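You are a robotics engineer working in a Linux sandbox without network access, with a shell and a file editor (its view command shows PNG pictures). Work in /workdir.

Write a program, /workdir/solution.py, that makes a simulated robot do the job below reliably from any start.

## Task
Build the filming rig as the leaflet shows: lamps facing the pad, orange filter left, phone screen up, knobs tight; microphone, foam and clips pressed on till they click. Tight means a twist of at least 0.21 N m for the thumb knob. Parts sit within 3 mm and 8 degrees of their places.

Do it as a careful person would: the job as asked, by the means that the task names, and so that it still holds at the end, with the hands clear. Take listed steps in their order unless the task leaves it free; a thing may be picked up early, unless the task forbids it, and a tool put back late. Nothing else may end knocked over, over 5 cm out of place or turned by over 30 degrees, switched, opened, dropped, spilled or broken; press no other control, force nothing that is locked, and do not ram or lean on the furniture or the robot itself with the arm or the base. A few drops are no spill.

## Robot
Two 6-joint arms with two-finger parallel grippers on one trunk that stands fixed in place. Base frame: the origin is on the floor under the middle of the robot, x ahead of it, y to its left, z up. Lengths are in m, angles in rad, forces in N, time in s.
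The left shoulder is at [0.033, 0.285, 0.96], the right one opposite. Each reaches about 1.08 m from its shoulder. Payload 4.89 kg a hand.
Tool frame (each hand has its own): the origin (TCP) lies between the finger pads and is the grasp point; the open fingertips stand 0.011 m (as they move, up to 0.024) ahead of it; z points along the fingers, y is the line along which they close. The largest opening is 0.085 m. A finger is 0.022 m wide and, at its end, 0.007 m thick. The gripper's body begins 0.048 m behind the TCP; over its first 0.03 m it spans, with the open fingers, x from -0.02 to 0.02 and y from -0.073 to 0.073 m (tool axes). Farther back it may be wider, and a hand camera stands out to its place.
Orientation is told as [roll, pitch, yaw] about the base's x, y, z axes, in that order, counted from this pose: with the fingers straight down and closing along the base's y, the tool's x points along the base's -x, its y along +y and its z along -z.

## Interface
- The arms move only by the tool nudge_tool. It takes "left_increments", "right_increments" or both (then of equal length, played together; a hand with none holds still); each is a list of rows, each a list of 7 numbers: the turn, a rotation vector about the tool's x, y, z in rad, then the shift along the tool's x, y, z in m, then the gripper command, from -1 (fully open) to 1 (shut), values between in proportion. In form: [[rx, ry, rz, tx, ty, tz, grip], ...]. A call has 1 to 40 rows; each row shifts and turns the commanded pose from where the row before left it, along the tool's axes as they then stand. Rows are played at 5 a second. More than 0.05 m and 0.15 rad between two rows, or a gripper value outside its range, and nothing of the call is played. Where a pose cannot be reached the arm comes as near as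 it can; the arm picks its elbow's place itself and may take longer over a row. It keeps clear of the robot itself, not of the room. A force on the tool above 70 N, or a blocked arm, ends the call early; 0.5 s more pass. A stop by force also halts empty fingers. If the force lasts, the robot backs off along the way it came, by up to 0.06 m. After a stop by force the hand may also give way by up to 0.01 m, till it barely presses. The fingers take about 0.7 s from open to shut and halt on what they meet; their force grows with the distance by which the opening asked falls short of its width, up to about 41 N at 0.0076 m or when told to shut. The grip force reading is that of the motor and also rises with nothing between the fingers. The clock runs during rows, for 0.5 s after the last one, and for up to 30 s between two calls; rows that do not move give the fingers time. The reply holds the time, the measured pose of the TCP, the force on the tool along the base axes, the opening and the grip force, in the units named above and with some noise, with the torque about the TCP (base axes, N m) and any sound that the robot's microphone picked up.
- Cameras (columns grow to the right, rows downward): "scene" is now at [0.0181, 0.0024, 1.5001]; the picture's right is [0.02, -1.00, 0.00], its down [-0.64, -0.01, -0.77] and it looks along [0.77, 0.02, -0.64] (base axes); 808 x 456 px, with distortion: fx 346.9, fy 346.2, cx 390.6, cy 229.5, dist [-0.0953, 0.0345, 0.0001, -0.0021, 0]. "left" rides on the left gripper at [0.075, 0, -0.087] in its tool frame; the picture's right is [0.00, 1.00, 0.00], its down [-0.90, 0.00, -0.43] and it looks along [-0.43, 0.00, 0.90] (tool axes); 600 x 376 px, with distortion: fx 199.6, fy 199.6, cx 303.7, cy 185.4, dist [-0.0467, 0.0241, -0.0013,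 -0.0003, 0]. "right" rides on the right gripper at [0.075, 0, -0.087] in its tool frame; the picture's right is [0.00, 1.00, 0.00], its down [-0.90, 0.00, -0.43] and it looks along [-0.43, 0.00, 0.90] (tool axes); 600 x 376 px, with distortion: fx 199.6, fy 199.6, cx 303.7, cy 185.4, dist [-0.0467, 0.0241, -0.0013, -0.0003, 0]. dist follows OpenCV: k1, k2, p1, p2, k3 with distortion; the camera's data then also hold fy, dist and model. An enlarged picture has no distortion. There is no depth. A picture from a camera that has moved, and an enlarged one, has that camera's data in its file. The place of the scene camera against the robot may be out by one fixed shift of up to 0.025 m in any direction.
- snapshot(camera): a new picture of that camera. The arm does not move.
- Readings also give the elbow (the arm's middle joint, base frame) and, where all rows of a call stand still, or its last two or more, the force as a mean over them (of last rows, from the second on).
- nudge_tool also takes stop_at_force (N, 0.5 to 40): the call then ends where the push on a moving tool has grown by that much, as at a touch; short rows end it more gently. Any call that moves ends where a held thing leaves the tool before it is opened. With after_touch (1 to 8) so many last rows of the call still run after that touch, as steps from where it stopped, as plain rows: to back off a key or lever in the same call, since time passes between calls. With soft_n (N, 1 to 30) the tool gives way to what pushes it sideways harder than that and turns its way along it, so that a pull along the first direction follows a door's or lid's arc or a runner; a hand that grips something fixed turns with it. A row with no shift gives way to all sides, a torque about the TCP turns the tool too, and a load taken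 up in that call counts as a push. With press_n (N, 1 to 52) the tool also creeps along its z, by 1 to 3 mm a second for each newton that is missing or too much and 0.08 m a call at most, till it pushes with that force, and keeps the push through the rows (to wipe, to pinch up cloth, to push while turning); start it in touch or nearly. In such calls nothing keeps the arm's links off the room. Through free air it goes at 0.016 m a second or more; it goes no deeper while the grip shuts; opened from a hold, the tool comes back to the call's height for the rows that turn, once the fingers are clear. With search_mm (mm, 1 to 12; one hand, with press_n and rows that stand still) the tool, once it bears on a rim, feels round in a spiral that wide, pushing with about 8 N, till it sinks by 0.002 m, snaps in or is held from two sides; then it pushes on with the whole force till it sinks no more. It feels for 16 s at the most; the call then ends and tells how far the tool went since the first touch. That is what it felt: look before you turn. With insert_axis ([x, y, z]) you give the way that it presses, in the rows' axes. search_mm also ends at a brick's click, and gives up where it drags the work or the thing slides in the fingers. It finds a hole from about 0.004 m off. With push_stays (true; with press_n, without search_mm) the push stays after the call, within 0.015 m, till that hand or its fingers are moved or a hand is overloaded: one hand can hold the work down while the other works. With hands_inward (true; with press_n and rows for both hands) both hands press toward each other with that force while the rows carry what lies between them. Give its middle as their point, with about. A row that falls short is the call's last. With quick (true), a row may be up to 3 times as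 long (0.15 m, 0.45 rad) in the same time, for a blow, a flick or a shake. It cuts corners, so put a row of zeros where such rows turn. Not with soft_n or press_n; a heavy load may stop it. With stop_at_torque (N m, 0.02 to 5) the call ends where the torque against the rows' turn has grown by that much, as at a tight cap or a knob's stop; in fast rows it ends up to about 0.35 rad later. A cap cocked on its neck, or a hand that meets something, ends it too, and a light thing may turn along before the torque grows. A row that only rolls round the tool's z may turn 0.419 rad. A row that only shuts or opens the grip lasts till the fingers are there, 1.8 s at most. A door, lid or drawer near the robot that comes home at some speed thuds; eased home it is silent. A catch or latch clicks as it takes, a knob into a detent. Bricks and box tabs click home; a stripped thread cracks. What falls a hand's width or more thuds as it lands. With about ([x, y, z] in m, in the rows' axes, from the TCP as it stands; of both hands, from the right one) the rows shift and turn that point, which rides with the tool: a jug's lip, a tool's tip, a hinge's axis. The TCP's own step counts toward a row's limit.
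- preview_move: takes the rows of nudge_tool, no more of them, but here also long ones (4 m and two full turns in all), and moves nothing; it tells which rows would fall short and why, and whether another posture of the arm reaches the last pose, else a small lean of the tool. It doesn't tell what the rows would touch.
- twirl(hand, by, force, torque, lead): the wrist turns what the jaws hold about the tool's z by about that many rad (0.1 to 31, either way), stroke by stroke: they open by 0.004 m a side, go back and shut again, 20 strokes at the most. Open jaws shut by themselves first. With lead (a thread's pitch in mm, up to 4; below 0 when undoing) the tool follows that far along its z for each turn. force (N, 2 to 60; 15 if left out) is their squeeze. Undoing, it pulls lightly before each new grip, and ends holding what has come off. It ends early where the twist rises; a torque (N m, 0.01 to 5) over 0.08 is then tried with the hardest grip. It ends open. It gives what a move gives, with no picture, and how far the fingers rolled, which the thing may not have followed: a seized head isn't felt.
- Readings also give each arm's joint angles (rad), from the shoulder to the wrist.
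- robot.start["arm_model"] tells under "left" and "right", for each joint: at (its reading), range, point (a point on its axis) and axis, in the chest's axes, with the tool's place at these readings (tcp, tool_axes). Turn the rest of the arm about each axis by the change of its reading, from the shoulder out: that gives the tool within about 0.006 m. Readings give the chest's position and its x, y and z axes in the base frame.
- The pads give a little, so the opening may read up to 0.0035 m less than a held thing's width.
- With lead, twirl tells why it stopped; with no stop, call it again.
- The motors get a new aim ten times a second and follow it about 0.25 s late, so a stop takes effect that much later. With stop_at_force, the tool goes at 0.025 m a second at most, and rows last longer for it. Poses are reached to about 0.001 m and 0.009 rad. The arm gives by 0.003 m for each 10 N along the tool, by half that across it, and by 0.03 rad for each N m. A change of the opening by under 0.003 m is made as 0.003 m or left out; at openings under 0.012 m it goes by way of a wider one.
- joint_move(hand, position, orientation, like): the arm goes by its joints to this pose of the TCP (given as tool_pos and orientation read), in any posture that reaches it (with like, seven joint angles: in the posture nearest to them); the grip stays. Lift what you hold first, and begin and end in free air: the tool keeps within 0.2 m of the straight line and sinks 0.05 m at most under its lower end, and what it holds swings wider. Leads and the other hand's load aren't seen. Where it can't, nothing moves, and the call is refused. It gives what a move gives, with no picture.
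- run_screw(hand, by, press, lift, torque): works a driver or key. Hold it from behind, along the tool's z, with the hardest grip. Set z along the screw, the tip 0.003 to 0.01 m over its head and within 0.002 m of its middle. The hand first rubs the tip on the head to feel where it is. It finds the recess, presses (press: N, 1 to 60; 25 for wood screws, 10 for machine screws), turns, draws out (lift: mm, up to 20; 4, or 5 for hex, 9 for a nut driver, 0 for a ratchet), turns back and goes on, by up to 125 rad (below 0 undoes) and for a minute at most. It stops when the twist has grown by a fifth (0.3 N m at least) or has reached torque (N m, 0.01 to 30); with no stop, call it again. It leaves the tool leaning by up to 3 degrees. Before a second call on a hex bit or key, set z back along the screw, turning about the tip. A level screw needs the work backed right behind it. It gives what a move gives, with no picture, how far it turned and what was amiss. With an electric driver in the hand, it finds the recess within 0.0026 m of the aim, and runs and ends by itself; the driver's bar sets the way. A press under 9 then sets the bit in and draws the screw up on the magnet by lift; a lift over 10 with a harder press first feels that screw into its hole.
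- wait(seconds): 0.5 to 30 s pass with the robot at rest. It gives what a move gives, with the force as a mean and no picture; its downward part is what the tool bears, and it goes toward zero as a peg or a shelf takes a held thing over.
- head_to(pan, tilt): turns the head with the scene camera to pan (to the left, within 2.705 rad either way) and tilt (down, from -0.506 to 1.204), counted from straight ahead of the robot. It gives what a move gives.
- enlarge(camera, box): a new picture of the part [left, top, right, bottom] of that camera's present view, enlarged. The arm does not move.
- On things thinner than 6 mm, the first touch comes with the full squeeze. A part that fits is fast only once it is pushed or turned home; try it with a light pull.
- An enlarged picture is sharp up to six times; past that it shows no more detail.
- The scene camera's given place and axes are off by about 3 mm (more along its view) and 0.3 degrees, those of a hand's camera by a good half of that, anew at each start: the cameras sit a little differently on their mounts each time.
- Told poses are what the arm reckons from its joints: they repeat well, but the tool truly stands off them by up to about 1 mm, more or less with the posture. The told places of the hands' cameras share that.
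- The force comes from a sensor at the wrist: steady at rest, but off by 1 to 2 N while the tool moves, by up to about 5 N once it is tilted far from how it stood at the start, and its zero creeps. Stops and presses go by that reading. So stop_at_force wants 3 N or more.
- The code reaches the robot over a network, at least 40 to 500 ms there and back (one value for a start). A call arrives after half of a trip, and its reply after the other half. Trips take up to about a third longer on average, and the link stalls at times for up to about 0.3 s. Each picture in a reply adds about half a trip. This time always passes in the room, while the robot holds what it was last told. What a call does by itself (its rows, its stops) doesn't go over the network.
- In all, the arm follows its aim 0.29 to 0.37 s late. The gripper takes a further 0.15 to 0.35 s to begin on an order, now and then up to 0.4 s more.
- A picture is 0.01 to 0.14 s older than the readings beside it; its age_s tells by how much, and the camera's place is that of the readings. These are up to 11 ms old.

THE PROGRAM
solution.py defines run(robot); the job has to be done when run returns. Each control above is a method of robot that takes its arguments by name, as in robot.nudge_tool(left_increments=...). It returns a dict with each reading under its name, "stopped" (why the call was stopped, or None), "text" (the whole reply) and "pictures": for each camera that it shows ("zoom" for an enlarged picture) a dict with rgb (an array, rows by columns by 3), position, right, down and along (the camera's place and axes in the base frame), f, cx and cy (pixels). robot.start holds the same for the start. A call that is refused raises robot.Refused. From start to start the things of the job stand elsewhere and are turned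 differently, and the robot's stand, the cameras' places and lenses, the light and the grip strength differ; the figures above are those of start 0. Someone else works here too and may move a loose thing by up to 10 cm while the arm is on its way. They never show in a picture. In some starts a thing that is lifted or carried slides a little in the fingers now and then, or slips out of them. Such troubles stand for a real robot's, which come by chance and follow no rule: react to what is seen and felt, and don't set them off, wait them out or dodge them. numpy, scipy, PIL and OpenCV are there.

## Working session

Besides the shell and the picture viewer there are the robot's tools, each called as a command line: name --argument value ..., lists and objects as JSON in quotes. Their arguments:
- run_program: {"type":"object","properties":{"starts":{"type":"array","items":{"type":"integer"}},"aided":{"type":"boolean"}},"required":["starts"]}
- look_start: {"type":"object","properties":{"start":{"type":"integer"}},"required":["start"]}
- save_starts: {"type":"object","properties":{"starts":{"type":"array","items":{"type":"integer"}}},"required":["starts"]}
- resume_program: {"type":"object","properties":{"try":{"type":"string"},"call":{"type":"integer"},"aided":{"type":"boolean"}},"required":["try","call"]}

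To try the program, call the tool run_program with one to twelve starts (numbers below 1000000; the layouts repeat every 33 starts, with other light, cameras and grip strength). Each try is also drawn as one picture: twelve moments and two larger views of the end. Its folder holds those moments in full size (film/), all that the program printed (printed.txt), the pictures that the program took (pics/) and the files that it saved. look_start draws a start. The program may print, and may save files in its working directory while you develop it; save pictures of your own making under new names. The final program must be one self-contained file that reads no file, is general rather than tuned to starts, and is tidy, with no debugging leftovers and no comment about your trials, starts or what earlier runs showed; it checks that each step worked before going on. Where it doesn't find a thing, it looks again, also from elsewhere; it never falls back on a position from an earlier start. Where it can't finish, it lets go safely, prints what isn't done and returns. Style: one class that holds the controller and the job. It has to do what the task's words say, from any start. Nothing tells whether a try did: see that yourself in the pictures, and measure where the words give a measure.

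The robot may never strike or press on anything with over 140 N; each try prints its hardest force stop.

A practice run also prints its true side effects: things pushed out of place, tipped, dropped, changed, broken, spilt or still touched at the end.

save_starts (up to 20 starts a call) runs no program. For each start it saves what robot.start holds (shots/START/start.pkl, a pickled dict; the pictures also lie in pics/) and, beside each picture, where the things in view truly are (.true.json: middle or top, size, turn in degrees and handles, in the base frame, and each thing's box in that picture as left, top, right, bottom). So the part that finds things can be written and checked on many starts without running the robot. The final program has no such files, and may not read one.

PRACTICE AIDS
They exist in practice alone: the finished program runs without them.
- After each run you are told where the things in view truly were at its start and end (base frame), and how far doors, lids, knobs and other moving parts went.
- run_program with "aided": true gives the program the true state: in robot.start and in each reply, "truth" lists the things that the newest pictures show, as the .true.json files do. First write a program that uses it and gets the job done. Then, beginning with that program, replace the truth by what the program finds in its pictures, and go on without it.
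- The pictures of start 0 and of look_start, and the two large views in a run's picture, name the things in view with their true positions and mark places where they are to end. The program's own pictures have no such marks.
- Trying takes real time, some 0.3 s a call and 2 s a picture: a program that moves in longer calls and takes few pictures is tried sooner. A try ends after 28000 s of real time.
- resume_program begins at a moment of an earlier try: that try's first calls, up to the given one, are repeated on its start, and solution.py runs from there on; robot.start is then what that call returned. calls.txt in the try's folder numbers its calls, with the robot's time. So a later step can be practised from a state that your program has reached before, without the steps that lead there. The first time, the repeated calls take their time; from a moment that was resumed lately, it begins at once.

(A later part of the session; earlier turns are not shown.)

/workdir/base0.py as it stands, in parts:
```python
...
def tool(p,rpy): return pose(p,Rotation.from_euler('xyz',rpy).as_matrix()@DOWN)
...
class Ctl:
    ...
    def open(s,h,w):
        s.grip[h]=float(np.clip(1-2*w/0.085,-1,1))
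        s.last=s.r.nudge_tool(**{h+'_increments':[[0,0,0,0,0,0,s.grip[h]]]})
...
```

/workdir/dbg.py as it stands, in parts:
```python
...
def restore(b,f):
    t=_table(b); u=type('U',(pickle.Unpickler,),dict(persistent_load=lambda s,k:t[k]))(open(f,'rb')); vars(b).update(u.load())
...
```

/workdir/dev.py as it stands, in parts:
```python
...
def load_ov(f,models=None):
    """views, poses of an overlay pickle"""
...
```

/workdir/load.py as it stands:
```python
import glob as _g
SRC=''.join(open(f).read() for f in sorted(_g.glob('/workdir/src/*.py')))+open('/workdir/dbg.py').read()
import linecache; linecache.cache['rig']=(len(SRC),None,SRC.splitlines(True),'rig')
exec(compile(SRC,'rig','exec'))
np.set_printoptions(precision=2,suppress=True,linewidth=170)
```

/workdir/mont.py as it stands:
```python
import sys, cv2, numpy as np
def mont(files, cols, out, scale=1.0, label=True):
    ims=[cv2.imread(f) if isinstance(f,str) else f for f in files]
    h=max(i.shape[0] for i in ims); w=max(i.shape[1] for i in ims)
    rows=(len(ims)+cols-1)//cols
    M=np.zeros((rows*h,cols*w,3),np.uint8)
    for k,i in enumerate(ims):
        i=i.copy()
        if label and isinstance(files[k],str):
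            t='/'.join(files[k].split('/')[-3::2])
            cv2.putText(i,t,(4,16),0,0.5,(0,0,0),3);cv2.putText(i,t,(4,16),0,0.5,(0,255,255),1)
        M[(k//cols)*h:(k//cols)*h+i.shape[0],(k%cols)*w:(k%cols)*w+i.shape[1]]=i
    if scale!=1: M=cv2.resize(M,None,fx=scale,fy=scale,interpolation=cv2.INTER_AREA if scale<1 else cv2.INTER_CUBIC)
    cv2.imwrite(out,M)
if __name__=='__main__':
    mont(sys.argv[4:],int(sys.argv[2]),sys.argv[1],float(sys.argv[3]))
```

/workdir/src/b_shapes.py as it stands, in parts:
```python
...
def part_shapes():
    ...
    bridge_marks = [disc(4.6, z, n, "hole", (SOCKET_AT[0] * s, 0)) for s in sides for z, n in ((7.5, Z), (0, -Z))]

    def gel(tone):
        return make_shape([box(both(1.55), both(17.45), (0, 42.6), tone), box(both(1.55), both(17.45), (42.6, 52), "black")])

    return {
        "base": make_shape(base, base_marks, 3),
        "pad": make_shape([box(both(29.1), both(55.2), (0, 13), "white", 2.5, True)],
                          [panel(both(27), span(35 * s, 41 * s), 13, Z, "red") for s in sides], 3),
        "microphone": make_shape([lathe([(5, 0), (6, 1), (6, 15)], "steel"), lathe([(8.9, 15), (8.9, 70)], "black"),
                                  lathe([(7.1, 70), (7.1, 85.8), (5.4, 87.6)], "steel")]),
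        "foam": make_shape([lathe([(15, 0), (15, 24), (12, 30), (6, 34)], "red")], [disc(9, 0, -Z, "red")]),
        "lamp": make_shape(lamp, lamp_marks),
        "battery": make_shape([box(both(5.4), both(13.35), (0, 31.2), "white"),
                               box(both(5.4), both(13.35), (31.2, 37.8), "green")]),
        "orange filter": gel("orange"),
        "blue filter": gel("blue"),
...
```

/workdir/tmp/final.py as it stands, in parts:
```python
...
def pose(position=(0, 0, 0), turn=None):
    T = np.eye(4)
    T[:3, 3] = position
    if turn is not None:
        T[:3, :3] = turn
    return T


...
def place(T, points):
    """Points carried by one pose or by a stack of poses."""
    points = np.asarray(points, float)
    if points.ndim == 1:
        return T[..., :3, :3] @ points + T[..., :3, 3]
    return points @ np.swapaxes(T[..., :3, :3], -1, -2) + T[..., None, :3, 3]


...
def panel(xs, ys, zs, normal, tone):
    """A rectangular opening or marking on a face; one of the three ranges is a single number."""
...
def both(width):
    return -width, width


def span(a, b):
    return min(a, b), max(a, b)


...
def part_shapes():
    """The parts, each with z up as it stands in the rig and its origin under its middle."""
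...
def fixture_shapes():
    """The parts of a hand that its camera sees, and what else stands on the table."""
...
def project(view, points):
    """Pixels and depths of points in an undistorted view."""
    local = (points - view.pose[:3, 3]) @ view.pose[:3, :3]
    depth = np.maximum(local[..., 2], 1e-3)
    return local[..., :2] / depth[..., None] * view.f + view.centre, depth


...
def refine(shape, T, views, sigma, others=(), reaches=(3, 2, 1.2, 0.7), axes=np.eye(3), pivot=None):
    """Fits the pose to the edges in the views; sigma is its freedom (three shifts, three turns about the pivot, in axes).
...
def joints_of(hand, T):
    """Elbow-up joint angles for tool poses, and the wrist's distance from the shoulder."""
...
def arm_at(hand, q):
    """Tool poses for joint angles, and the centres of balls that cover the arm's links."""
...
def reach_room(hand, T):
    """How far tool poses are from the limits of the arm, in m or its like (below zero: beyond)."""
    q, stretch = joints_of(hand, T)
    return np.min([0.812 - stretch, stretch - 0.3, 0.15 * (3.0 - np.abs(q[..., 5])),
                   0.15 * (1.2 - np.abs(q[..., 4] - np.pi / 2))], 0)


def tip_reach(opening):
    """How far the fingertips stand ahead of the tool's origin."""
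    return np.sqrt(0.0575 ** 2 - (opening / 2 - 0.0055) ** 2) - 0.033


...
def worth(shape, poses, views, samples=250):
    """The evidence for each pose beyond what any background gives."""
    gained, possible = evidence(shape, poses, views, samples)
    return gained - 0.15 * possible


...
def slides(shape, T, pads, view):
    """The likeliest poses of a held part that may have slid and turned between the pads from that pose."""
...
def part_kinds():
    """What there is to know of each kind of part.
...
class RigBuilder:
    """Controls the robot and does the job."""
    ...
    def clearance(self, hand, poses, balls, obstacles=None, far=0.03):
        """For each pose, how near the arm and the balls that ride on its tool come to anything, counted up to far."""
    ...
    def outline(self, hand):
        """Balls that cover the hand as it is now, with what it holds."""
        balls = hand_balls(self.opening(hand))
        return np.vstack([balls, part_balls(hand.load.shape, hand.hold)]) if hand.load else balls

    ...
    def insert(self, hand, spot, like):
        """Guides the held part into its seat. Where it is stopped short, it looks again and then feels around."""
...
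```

View /workdir/tmp/m.png

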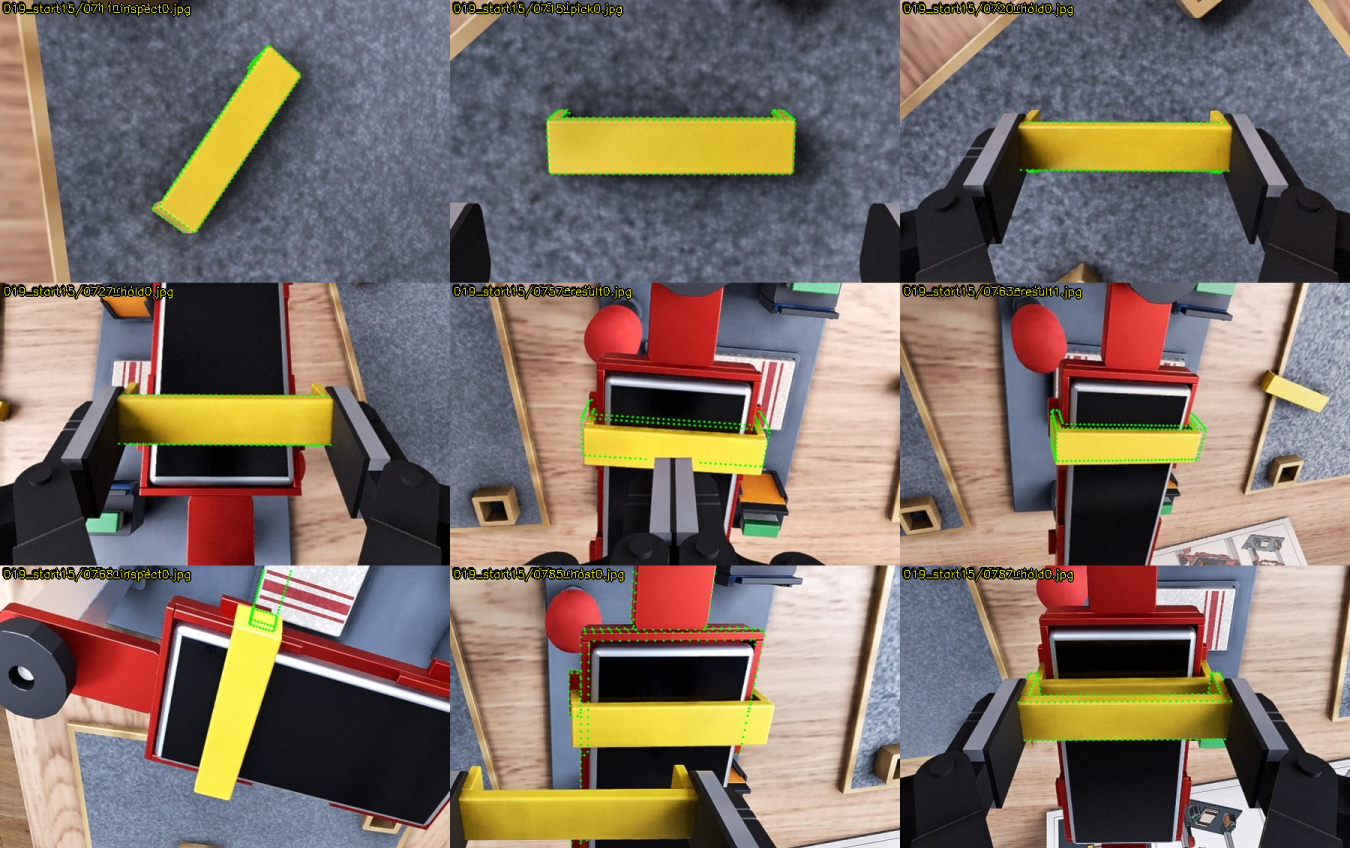

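```bash
cd /workdir; export OMP_NUM_THREADS=1 OPENBLAS_NUM_THREADS=1; cat >> dev.py <<'EOF'

_K=[]
def builder(run,call=None):
    """a RigBuilder without robot, from a checkpoint"""
    if not _K: _K.extend([part_kinds(),fixture_shapes()])
    d=glob.glob(f'/workdir/runs/{run}*/ck')[0]; n=sorted(int(f[:-4]) for f in os.listdir(d))
    b=RigBuilder.__new__(RigBuilder); b.kinds,b.models=_K
    restore(b,f'{d}/{n[-1] if call is None else max(k for k in n if k<=call)}.pkl'); return b
EOF
cat > tmp/a.py <<'EOF'
import sys; sys.path.insert(0,'/workdir')
from dev import *
b=builder('019_start7'); h=b.hands['left']
print(b.wall,b.middle,h.aim)
for T in (h.aim,PARKED['left']):
    print(b.clearance(h,T[None],b.outline(h)), arm_at('left',joints_of('left',T[None])[0])[1][0,:,1])
for p in ((.42,.42),(.42,.35),(.45,.3),(.35,.35)):
    T=pose((*p,1.1),DOWN); print(p,arm_at('left',joints_of('left',T[None])[0])[1][0,:,1].max()+LINK_RADIUS, reach_room('left',T))
M=fixture_shapes(); S=part_shapes()
for f in ('019_start26/ov/0042_inspect','019_start15/ov/0042_inspect'):
  V,(T,)=load_ov(f'runs/{f}.pkl',M)
  for v in V:
    ys=np.arange(-55,55,.1); P=np.array([[(x,y,13) for y in ys] for x in range(-20,21,2)])*MM
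    px=project(v,place(T,P.reshape(-1,3)))[0].reshape(len(P),-1,2).astype(np.float32)
    c=cv2.remap(v.rgb.astype(np.float32),px,None,cv2.INTER_LINEAR).mean(0)[:,1]
    g=np.abs(np.gradient(cv2.GaussianBlur(c[:,None],(0,0),3)[:,0])); i=[k for k in range(3,len(g)-3) if g[k]==g[k-3:k+4].max() and g[k]>.35*g.max()]
    print(ys[i])
EOF
python tmp/a.py; python - <<'EOF'
import json
for s in range(33):
    out=[]
    for c in ('scene','left','right'):
        for t in json.load(open(f'/workdir/shots/{s}/pics/000_{c}.true.json'))['things']:
            if t['name']=='blue lamp filter': out.append(t['centre'][:2])
    print(s,out[:1],end='; ')
EOF
```

```text
0.6257735542292173 [0.78 0.02 0.74] [[-0.98 -0.03  0.17  0.95]
 [ 0.    0.99  0.17  0.45]
 [-0.18  0.17 -0.97  1.05]
 [ 0.    0.    0.    1.  ]]
[0.03] [0.52 0.52 0.51 0.5  0.54 0.46 0.39 0.4  0.4  0.41]
[0.03] [0.51 0.49 0.46 0.43 0.53 0.45 0.38 0.4  0.42 0.42]
(0.42, 0.42) 0.581711898405101 0.14804202692216756
(0.42, 0.35) 0.539357807944909 0.15187489138175636
(0.45, 0.3) 0.50628983413628 0.17684922920053703
(0.35, 0.35) 0.5332811001747454 0.11672513635956422
[-54.2 -45.9 -44.1 -40.8 -35.1 -31.8 -30.1  30.1  31.8  35.   40.7  44.   45.7  54.4]
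[-54.3 -45.7 -43.9 -40.7 -35.  -31.7 -30.   30.   31.7  35.   40.6  43.9  45.6  54.3]
[-54.3 -46.1 -44.2 -41.  -35.1 -32.  -30.1  30.   31.9  35.   40.9  44.   45.9  54.5]
[-54.4 -45.9 -44.  -40.9 -35.  -31.8 -30.   30.3  32.2  35.3  41.3  44.4  46.3]
0 [[0.795, -0.23]]; 1 [[0.796, -0.271]]; 2 [[0.745, -0.23]]; 3 [[0.745, -0.28]]; 4 [[0.745, -0.18]]; 5 [[0.795, -0.18]]; 6 [[0.745, -0.23]]; 7 [[0.745, -0.28]]; 8 [[0.745, -0.18]]; 9 [[0.745, -0.23]]; 10 [[0.745, -0.23]]; 11 [[0.745, -0.23]]; 12 [[0.79, -0.279]]; 13 [[0.747, -0.315]]; 14 [[0.795, -0.23]]; 15 [[0.76, -0.141]]; 16 [[0.745, -0.28]]; 17 [[0.745, -0.23]]; 18 [[0.801, -0.142]]; 19 [[0.745, -0.13]]; 20 [[0.745, -0.23]]; 21 [[0.745, -0.33]]; 22 [[0.745, -0.33]]; 23 [[0.745, -0.23]]; 24 [[0.745, -0.182]]; 25 [[0.752, -0.223]]; 26 [[0.845, -0.13]]; 27 [[0.745, -0.23]]; 28 [[0.755, -0.245]]; 29 [[0.751, -0.242]]; 30 [[0.76, -0.294]]; 31 [[0.795, -0.13]]; 32 [[0.806, -0.295]]; 
```

```bash
cd /workdir; export OMP_NUM_THREADS=1 OPENBLAS_NUM_THREADS=1; python - <<'EOF'
import re
p='src/b_shapes.py'; s=open(p).read()
s=s.replace('''[panel(both(27), span(35 * s, 41 * s), 13, Z, "red") for s in sides], 3),''','''[panel(both(27), span(a * s, b * s), 13, Z, "red")
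                           for s in sides for a, b in ((30.1, 31.8), (35, 40.9), (44, 45.9))], 3),''')
open(p,'w').write(s)
EOF
cat > tmp/holdtest.py <<'EOF'
import sys; sys.path.insert(0,'/workdir')
from dev import *
import re
M=fixture_shapes(); S=part_shapes(); rnd=np.random.default_rng(0)
W={'pad':58.2,'microphone':17.8,'lamp':39.7,'battery':10.8,'orange filter':3.1,'blue filter':3.1,'upright':19.7,'bridge':62.8,'knob':31.8,'phone':56,'clip':71}
run=sys.argv[1]; kind=None; seen=0
for l in open(glob.glob(f'logs/{run}*.log')[0]):
    m=re.match(r'\s*(\d+)\s+\d+ pick (.*?) (left|right) gap',l)
    if m: kind=m[2]; seen=0
    m=re.match(r'\s*(\d+)\s+\d+ hold .* open ([\d.]+)',l)
    if not m or kind=='foam' or seen>1: continue
    seen+=1
    (view,),(T0,)=load_ov(glob.glob(f'runs/{run}*/ov/{int(m[1]):04d}_hold.pkl')[0],M); shape=S[kind]
    pads=view.tool@pose((tip_reach(float(m[2])*MM)-0.006)*Z)
    out=[]
    for k in range(4):
        mv=rnd.normal(size=3)*[.004,.004,.15]*(k>0)
        T1=pads@pose((mv[0],0,mv[1]),rot(mv[2]*Y))@inv(pads)@T0
        fits=[refine(shape,T,[view],[0.0015,0.0005,0.0015,0.012,0.04,0.012],(),(2.5,1.5,1,0.6,0.4),view.tool[:3,:3],place(inv(T),pads[:3,3])) for T in [T1,*slides(shape,T1,pads,view)]]
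        w=worth(shape,np.array([f[0] for f in fits]),[view]); s=np.array([f[1] for f in fits])
        err=np.array([1000*np.abs(place(f[0],shape.corners)-place(T0,shape.corners)).max() for f in fits])
        sc=np.maximum(w,0)*s; 
        out.append('%s|%s|%s'%(' '.join('%.1f'%e for e in err),' '.join('%.2f'%e for e in s),' '.join('%.2f'%e for e in w/w.max())) if k==0 else '%.1f/%.1f/%.1f'%(err[np.argmax(s+[.06,0,0][:len(s)])],err[np.argmax(sc*[1.08,1,1][:len(s)])],err.min()))
    print(m[1],kind,'   '.join(out))
EOF
python tmp/holdtest.py 019_start15
```

```text
50 pad 0.1 0.1 0.4|0.97 0.97 0.97|1.00 1.00 1.00   0.4/0.4/0.2   0.1/0.1/0.1   0.5/0.5/0.1
56 pad 0.1 0.1 3.6|0.93 0.93 0.90|1.00 1.00 0.97   0.1/0.1/0.1   0.2/0.2/0.1   0.2/0.2/0.1
75 microphone 0.3 0.3 1.3|0.98 0.98 0.98|1.00 1.00 0.95   0.6/0.6/0.6   2.5/0.5/0.5   0.2/0.2/0.2
81 microphone 0.0 0.3 2.8|0.98 0.98 0.94|1.00 1.00 0.79   1.0/1.0/1.0   0.4/0.4/0.4   0.4/0.4/0.4
135 lamp 0.1 0.2 1.0|0.97 0.98 0.96|1.00 1.00 0.99   0.6/0.6/0.2   0.1/1.2/0.1   1.7/0.4/0.4
141 lamp 0.1 0.1 0.4|0.97 0.97 0.97|1.00 1.00 1.00   0.3/0.3/0.1   0.1/0.1/0.1   0.1/0.1/0.1
164 lamp 0.1 0.3 2.5|0.98 0.97 0.81|0.99 1.00 0.78   0.3/0.3/0.3   0.4/0.4/0.4   0.3/0.3/0.3
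170 lamp 0.0 0.1 0.5|0.97 0.97 0.97|1.00 1.00 0.93   0.2/0.2/0.2   0.2/0.2/0.2   0.1/0.1/0.1
195 battery 0.1 10.2 1.0|0.96 0.70 0.95|1.00 0.94 0.98   0.1/0.1/0.1   2.2/2.2/2.2   2.5/2.5/2.5
201 battery 0.2 0.7 4.7|1.00 1.00 0.73|1.00 1.00 0.75   0.7/0.7/0.7   0.1/0.1/0.1   0.7/0.7/0.7
223 battery 0.2 0.7 9.2|0.99 1.00 0.94|0.99 1.00 0.94   0.7/0.7/0.7   1.5/1.5/1.5   0.2/0.2/0.2
229 battery 0.2 1.3 5.1|0.94 0.86 0.75|0.98 1.00 0.65   0.1/0.1/0.1   0.1/0.1/0.1   0.7/0.7/0.7
253 orange filter 0.1 4.7 10.4|0.97 0.86 0.85|0.92 1.00 0.89   8.9/6.9/6.9   9.8/6.2/6.2   10.7/6.2/6.2
259 orange filter 0.0 19.4 21.3|1.00 0.96 0.77|0.84 1.00 0.98   20.8/20.8/11.7   15.6/22.6/12.7   19.0/19.0/12.1
283 blue filter 0.0 22.5 18.0|0.83 0.70 0.73|0.80 1.00 0.92   4.6/23.3/4.6   8.9/19.0/8.9   8.4/8.4/8.4
289 blue filter 0.0 1.9 5.6|1.00 0.98 0.84|1.00 0.99 0.74   2.6/2.6/2.6   5.8/5.8/5.8   5.4/20.6/5.4
329 upright 0.2 0.8 1.7|0.88 0.88 0.88|0.97 0.91 1.00   0.1/0.1/0.1   1.0/1.5/1.0   9.7/0.8/0.8
335 upright 0.0 0.8 3.3|1.00 0.99 0.98|0.97 1.00 0.93   1.2/1.2/1.2   1.0/1.0/1.0   1.1/1.1/1.1
356 upright 0.4 28.5 30.3|0.94 0.64 0.61|0.90 1.00 0.98   5.7/5.7/5.7   9.0/11.6/6.0   5.4/31.7/5.4
362 upright 0.2 1.4 6.6|0.95 0.95 0.90|1.00 0.99 0.97   3.6/3.6/3.6   5.4/5.4/5.4   2.1/2.1/2.1
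407 bridge 0.5 0.5 0.6|0.92 0.93 0.92|1.00 1.00 1.00   0.6/0.6/0.6   0.5/0.5/0.5   0.2/0.6/0.2
417 bridge 0.1 0.2 0.7|0.88 0.89 0.89|1.00 0.99 1.00   0.8/0.8/0.2   0.2/0.2/0.2   0.4/0.4/0.3
441 knob 0.1 0.6 1.0|1.00 1.00 0.98|1.00 1.00 0.94   1.1/0.8/0.8   0.6/0.6/0.6   0.5/0.5/0.5
447 knob 0.0 0.5 1.4|1.00 0.99 0.99|0.99 1.00 0.89   0.0/0.0/0.0   1.2/0.6/0.6   0.2/1.8/0.2
532 knob 0.4 0.9 1.9|0.95 0.97 0.92|0.95 1.00 0.78   0.9/0.9/0.9   0.8/0.8/0.8   1.0/1.0/1.0
538 knob 0.1 0.4 8.7|0.91 0.91 0.65|0.99 1.00 0.51   0.7/0.7/0.6   1.3/1.5/0.4   1.6/0.4/0.4
695 phone 0.0 1.1 1.0|0.94 0.90 0.90|0.95 1.00 0.97   1.0/1.0/1.0   1.0/2.7/1.0   5.3/2.5/1.0
701 phone 0.1 0.9 0.7|0.98 0.98 0.99|1.00 1.00 1.00   0.5/0.5/0.5   0.7/0.7/0.7   0.6/0.6/0.4
720 clip 0.6 2.9 7.5|0.99 0.75 0.49|0.82 1.00 0.85   0.5/0.5/0.5   1.6/1.6/1.6   2.5/2.5/2.5
727 clip 0.7 3.6 2.8|0.99 1.00 0.63|0.88 1.00 0.89   3.0/3.0/1.0   0.2/3.1/0.2   3.2/3.2/1.4
781 clip 0.2 21.0 22.2|0.97 0.95 0.84|0.83 1.00 0.93   16.6/16.6/4.1   1.0/1.0/1.0   0.8/0.8/0.8
787 clip 0.0 16.4 15.5|0.95 0.94 0.85|0.82 1.00 0.96   16.6/16.6/4.8   17.5/17.5/6.6   16.7/20.7/5.7
1032 clip 0.2 23.4 11.3|0.94 0.80 0.62|0.90 1.00 0.86   1.5/1.5/1.5   16.5/16.5/3.4   19.1/1.7/1.7
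1111 clip 0.2 7.8 0.7|0.78 0.61 0.74|1.00 0.68 0.95   2.4/0.6/0.6   15.3/15.3/7.7   6.6/0.4/0.4
```

```bash
cd /workdir; tail -n 3 logs/019_start15.log | cut -c1-200; grep -n "checkpoint" logs/019_start15.log | sed -n '1,22p' | cut -c1-80
```

```text
1115  2787    play left 6 {} miss [-0.2 -0.5 -0. ] [ 0.2 -0.   0.2] F [-0.6  0.  -0.1] open 85.3 
1116  2792    play left 18 {} miss [ 0.  -2.4  0.7] [0.4 0.3 0.2] F [-0.4  0.1  0.1] open 85.3 
1116  2792 ==== checkpoint end real 1553 cpu 135
1:   0     0 ==== checkpoint base real 10 cpu 6
42:  38    94 ==== checkpoint pad real 95 cpu 38
70:  62   171 ==== checkpoint microphone real 127 cpu 40
110:  93   246 ==== checkpoint foam real 164 cpu 43
150: 123   319 ==== checkpoint lamp real 200 cpu 46
178: 148   379 ==== checkpoint lamp real 236 cpu 49
220: 181   462 ==== checkpoint battery real 277 cpu 51
254: 208   522 ==== checkpoint battery real 307 cpu 53
294: 239   600 ==== checkpoint orange filter real 342 cpu 56
329: 267   666 ==== checkpoint orange filter real 376 cpu 59
397: 317   783 ==== checkpoint upright real 433 cpu 62
429: 343   841 ==== checkpoint upright real 460 cpu 64
495: 393   964 ==== checkpoint bridge real 515 cpu 67
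541: 429  1047 ==== checkpoint knob real 555 cpu 70
569: 453  1101 ==== checkpoint knob real 584 cpu 74
656: 518  1341 ==== checkpoint knob real 708 cpu 75
686: 544  1407 ==== checkpoint knob real 735 cpu 77
873: 681  1801 ==== checkpoint phone real 953 cpu 79
904: 707  1864 ==== checkpoint clip real 984 cpu 81
970: 763  2015 ==== checkpoint clip real 1071 cpu 84
976: 768  2031 ==== checkpoint clip real 1080 cpu 86
1165: 905  2272 ==== checkpoint clip real 1271 cpu 93
```

```bash
cd /workdir; grep -h -i "upright\|bridge" logs/016*.log logs/017*.log logs/018*.log | grep -v "stock\|inspect\|pick\|PLAN\|checkpoint" | cut -c1-200 | head -20; grep -h "upright\|bridge" runs/017_start15/*.txt runs/018_start15/*.txt 2>/dev/null | cut -c1-300 | head; ls runs/019_start15 runs/019_start15/film; head -c 600 runs/019_start15/calls.txt; cat runs/019_start15/printed.txt
```

```text
 328   794 RESULT right upright 0.71 0.89 d [-0.7 -0.6 -0.5] r [0.4 0.1 0. ] host d [-0.4 -0.  -0.1] r [-0.  0.  0.]
 360   872 RESULT left upright 0.91 0.87 d [-0.3  0.2  0.9] r [ 0.3  0.  -0.3] host d [ 0.1  0.2 -0.1] r [-0. -0. -0.]
 378   914 host upright support 0.85 d [ 1.23 -0.08 -0.46] r [ 0.01 -0.    0.07] lean [-0.15  0.09]
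 382   922 host upright support 0.91 d [ 1.21 -1.19  0.77] r [ 0.05  0.14 -0.08] lean [-0.12  0.18]
 393   945 RESULT bridge 0.97 0.95 d [-2.   0.1  1.1] r [ 0.1 -0.3  0.2] host d [ 0.4 -0.2 -0.1] r [-0.  -0.1 -0.1]
 410   987 host upright support 0.90 d [-0.85 -0.16 -0.03] r [-0.   -0.01  0.  ] lean [-0.13  0.18]
 439  1118 host upright support 0.79 d [ 0.26 -1.27 -0.28] r [-0. -0. -0.] lean [-0.15  0.09]
 470  1262 host bridge support 0.98 d [0.46 0.63 1.17] r [-0.04 -0.05 -0.  ] lean [ 0.09 -0.  ]
 498  1337 host bridge support 0.98 d [-0.18 -0.31 -0.92] r [ 0.01  0.01 -0.14] lean [ 0.1  -0.01]
 531  1420 host bridge support 0.97 d [0.46 0.27 0.38] r [-0.02 -0.01  0.2 ] lean [0.09 0.01]
 411   994 host upright support 0.90 d [-0.9  -0.39  0.18] r [-0. -0. -0.] lean [-0.12  0.18]
 574  1409 host upright support 0.79 d [-0.19 -1.06 -0.23] r [-0.  0. -0.] lean [-0.15  0.09]
runs/019_start15:
calls.txt
ck
film
film.png
ov
pics
printed.txt
solution.py

runs/019_start15/film:
00_0s.png
01_60s.png
02_154s.png
03_269s.png
04_435s.png
05_666s.png
06_963s.png
07_1192s.png
08_1469s.png
09_1907s.png
10_2353s.png
11_2792s.png
1 8.5 s nudge_tool
2 11.8 s nudge_tool
3 12.1 s enlarge
4 12.7 s enlarge
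5 16.1 s nudge_tool
6 16.4 s enlarge
7 19.8 s nudge_tool
8 20.1 s enlarge
9 28.0 s nudge_tool
10 28.4 s enlarge
11 32.9 s nudge_tool
12 33.2 s enlarge
13 36.3 s nudge_tool
14 36.6 s enlarge
15 40.4 s nudge_tool
16 40.7 s enlarge
17 44.1 s nudge_tool
18 44.4 s enlarge
19 47.1 s nudge_tool
20 47.5 s enlarge
21 55.2 s nudge_tool
22 59.3 s nudge_tool
23 59.6 s enlarge
24 60.2 s enlarge
25 64.2 s nudge_tool
26 64.5 s enlarge
27 68.0 s nudge_tool
28 68.3 s enlarge
29 72.7 s nudge_tool
30 73.1 s enlarge
31 76.3 s nudge_tool
32 7Not done, as the base can't be found: left clip, right clip.
```

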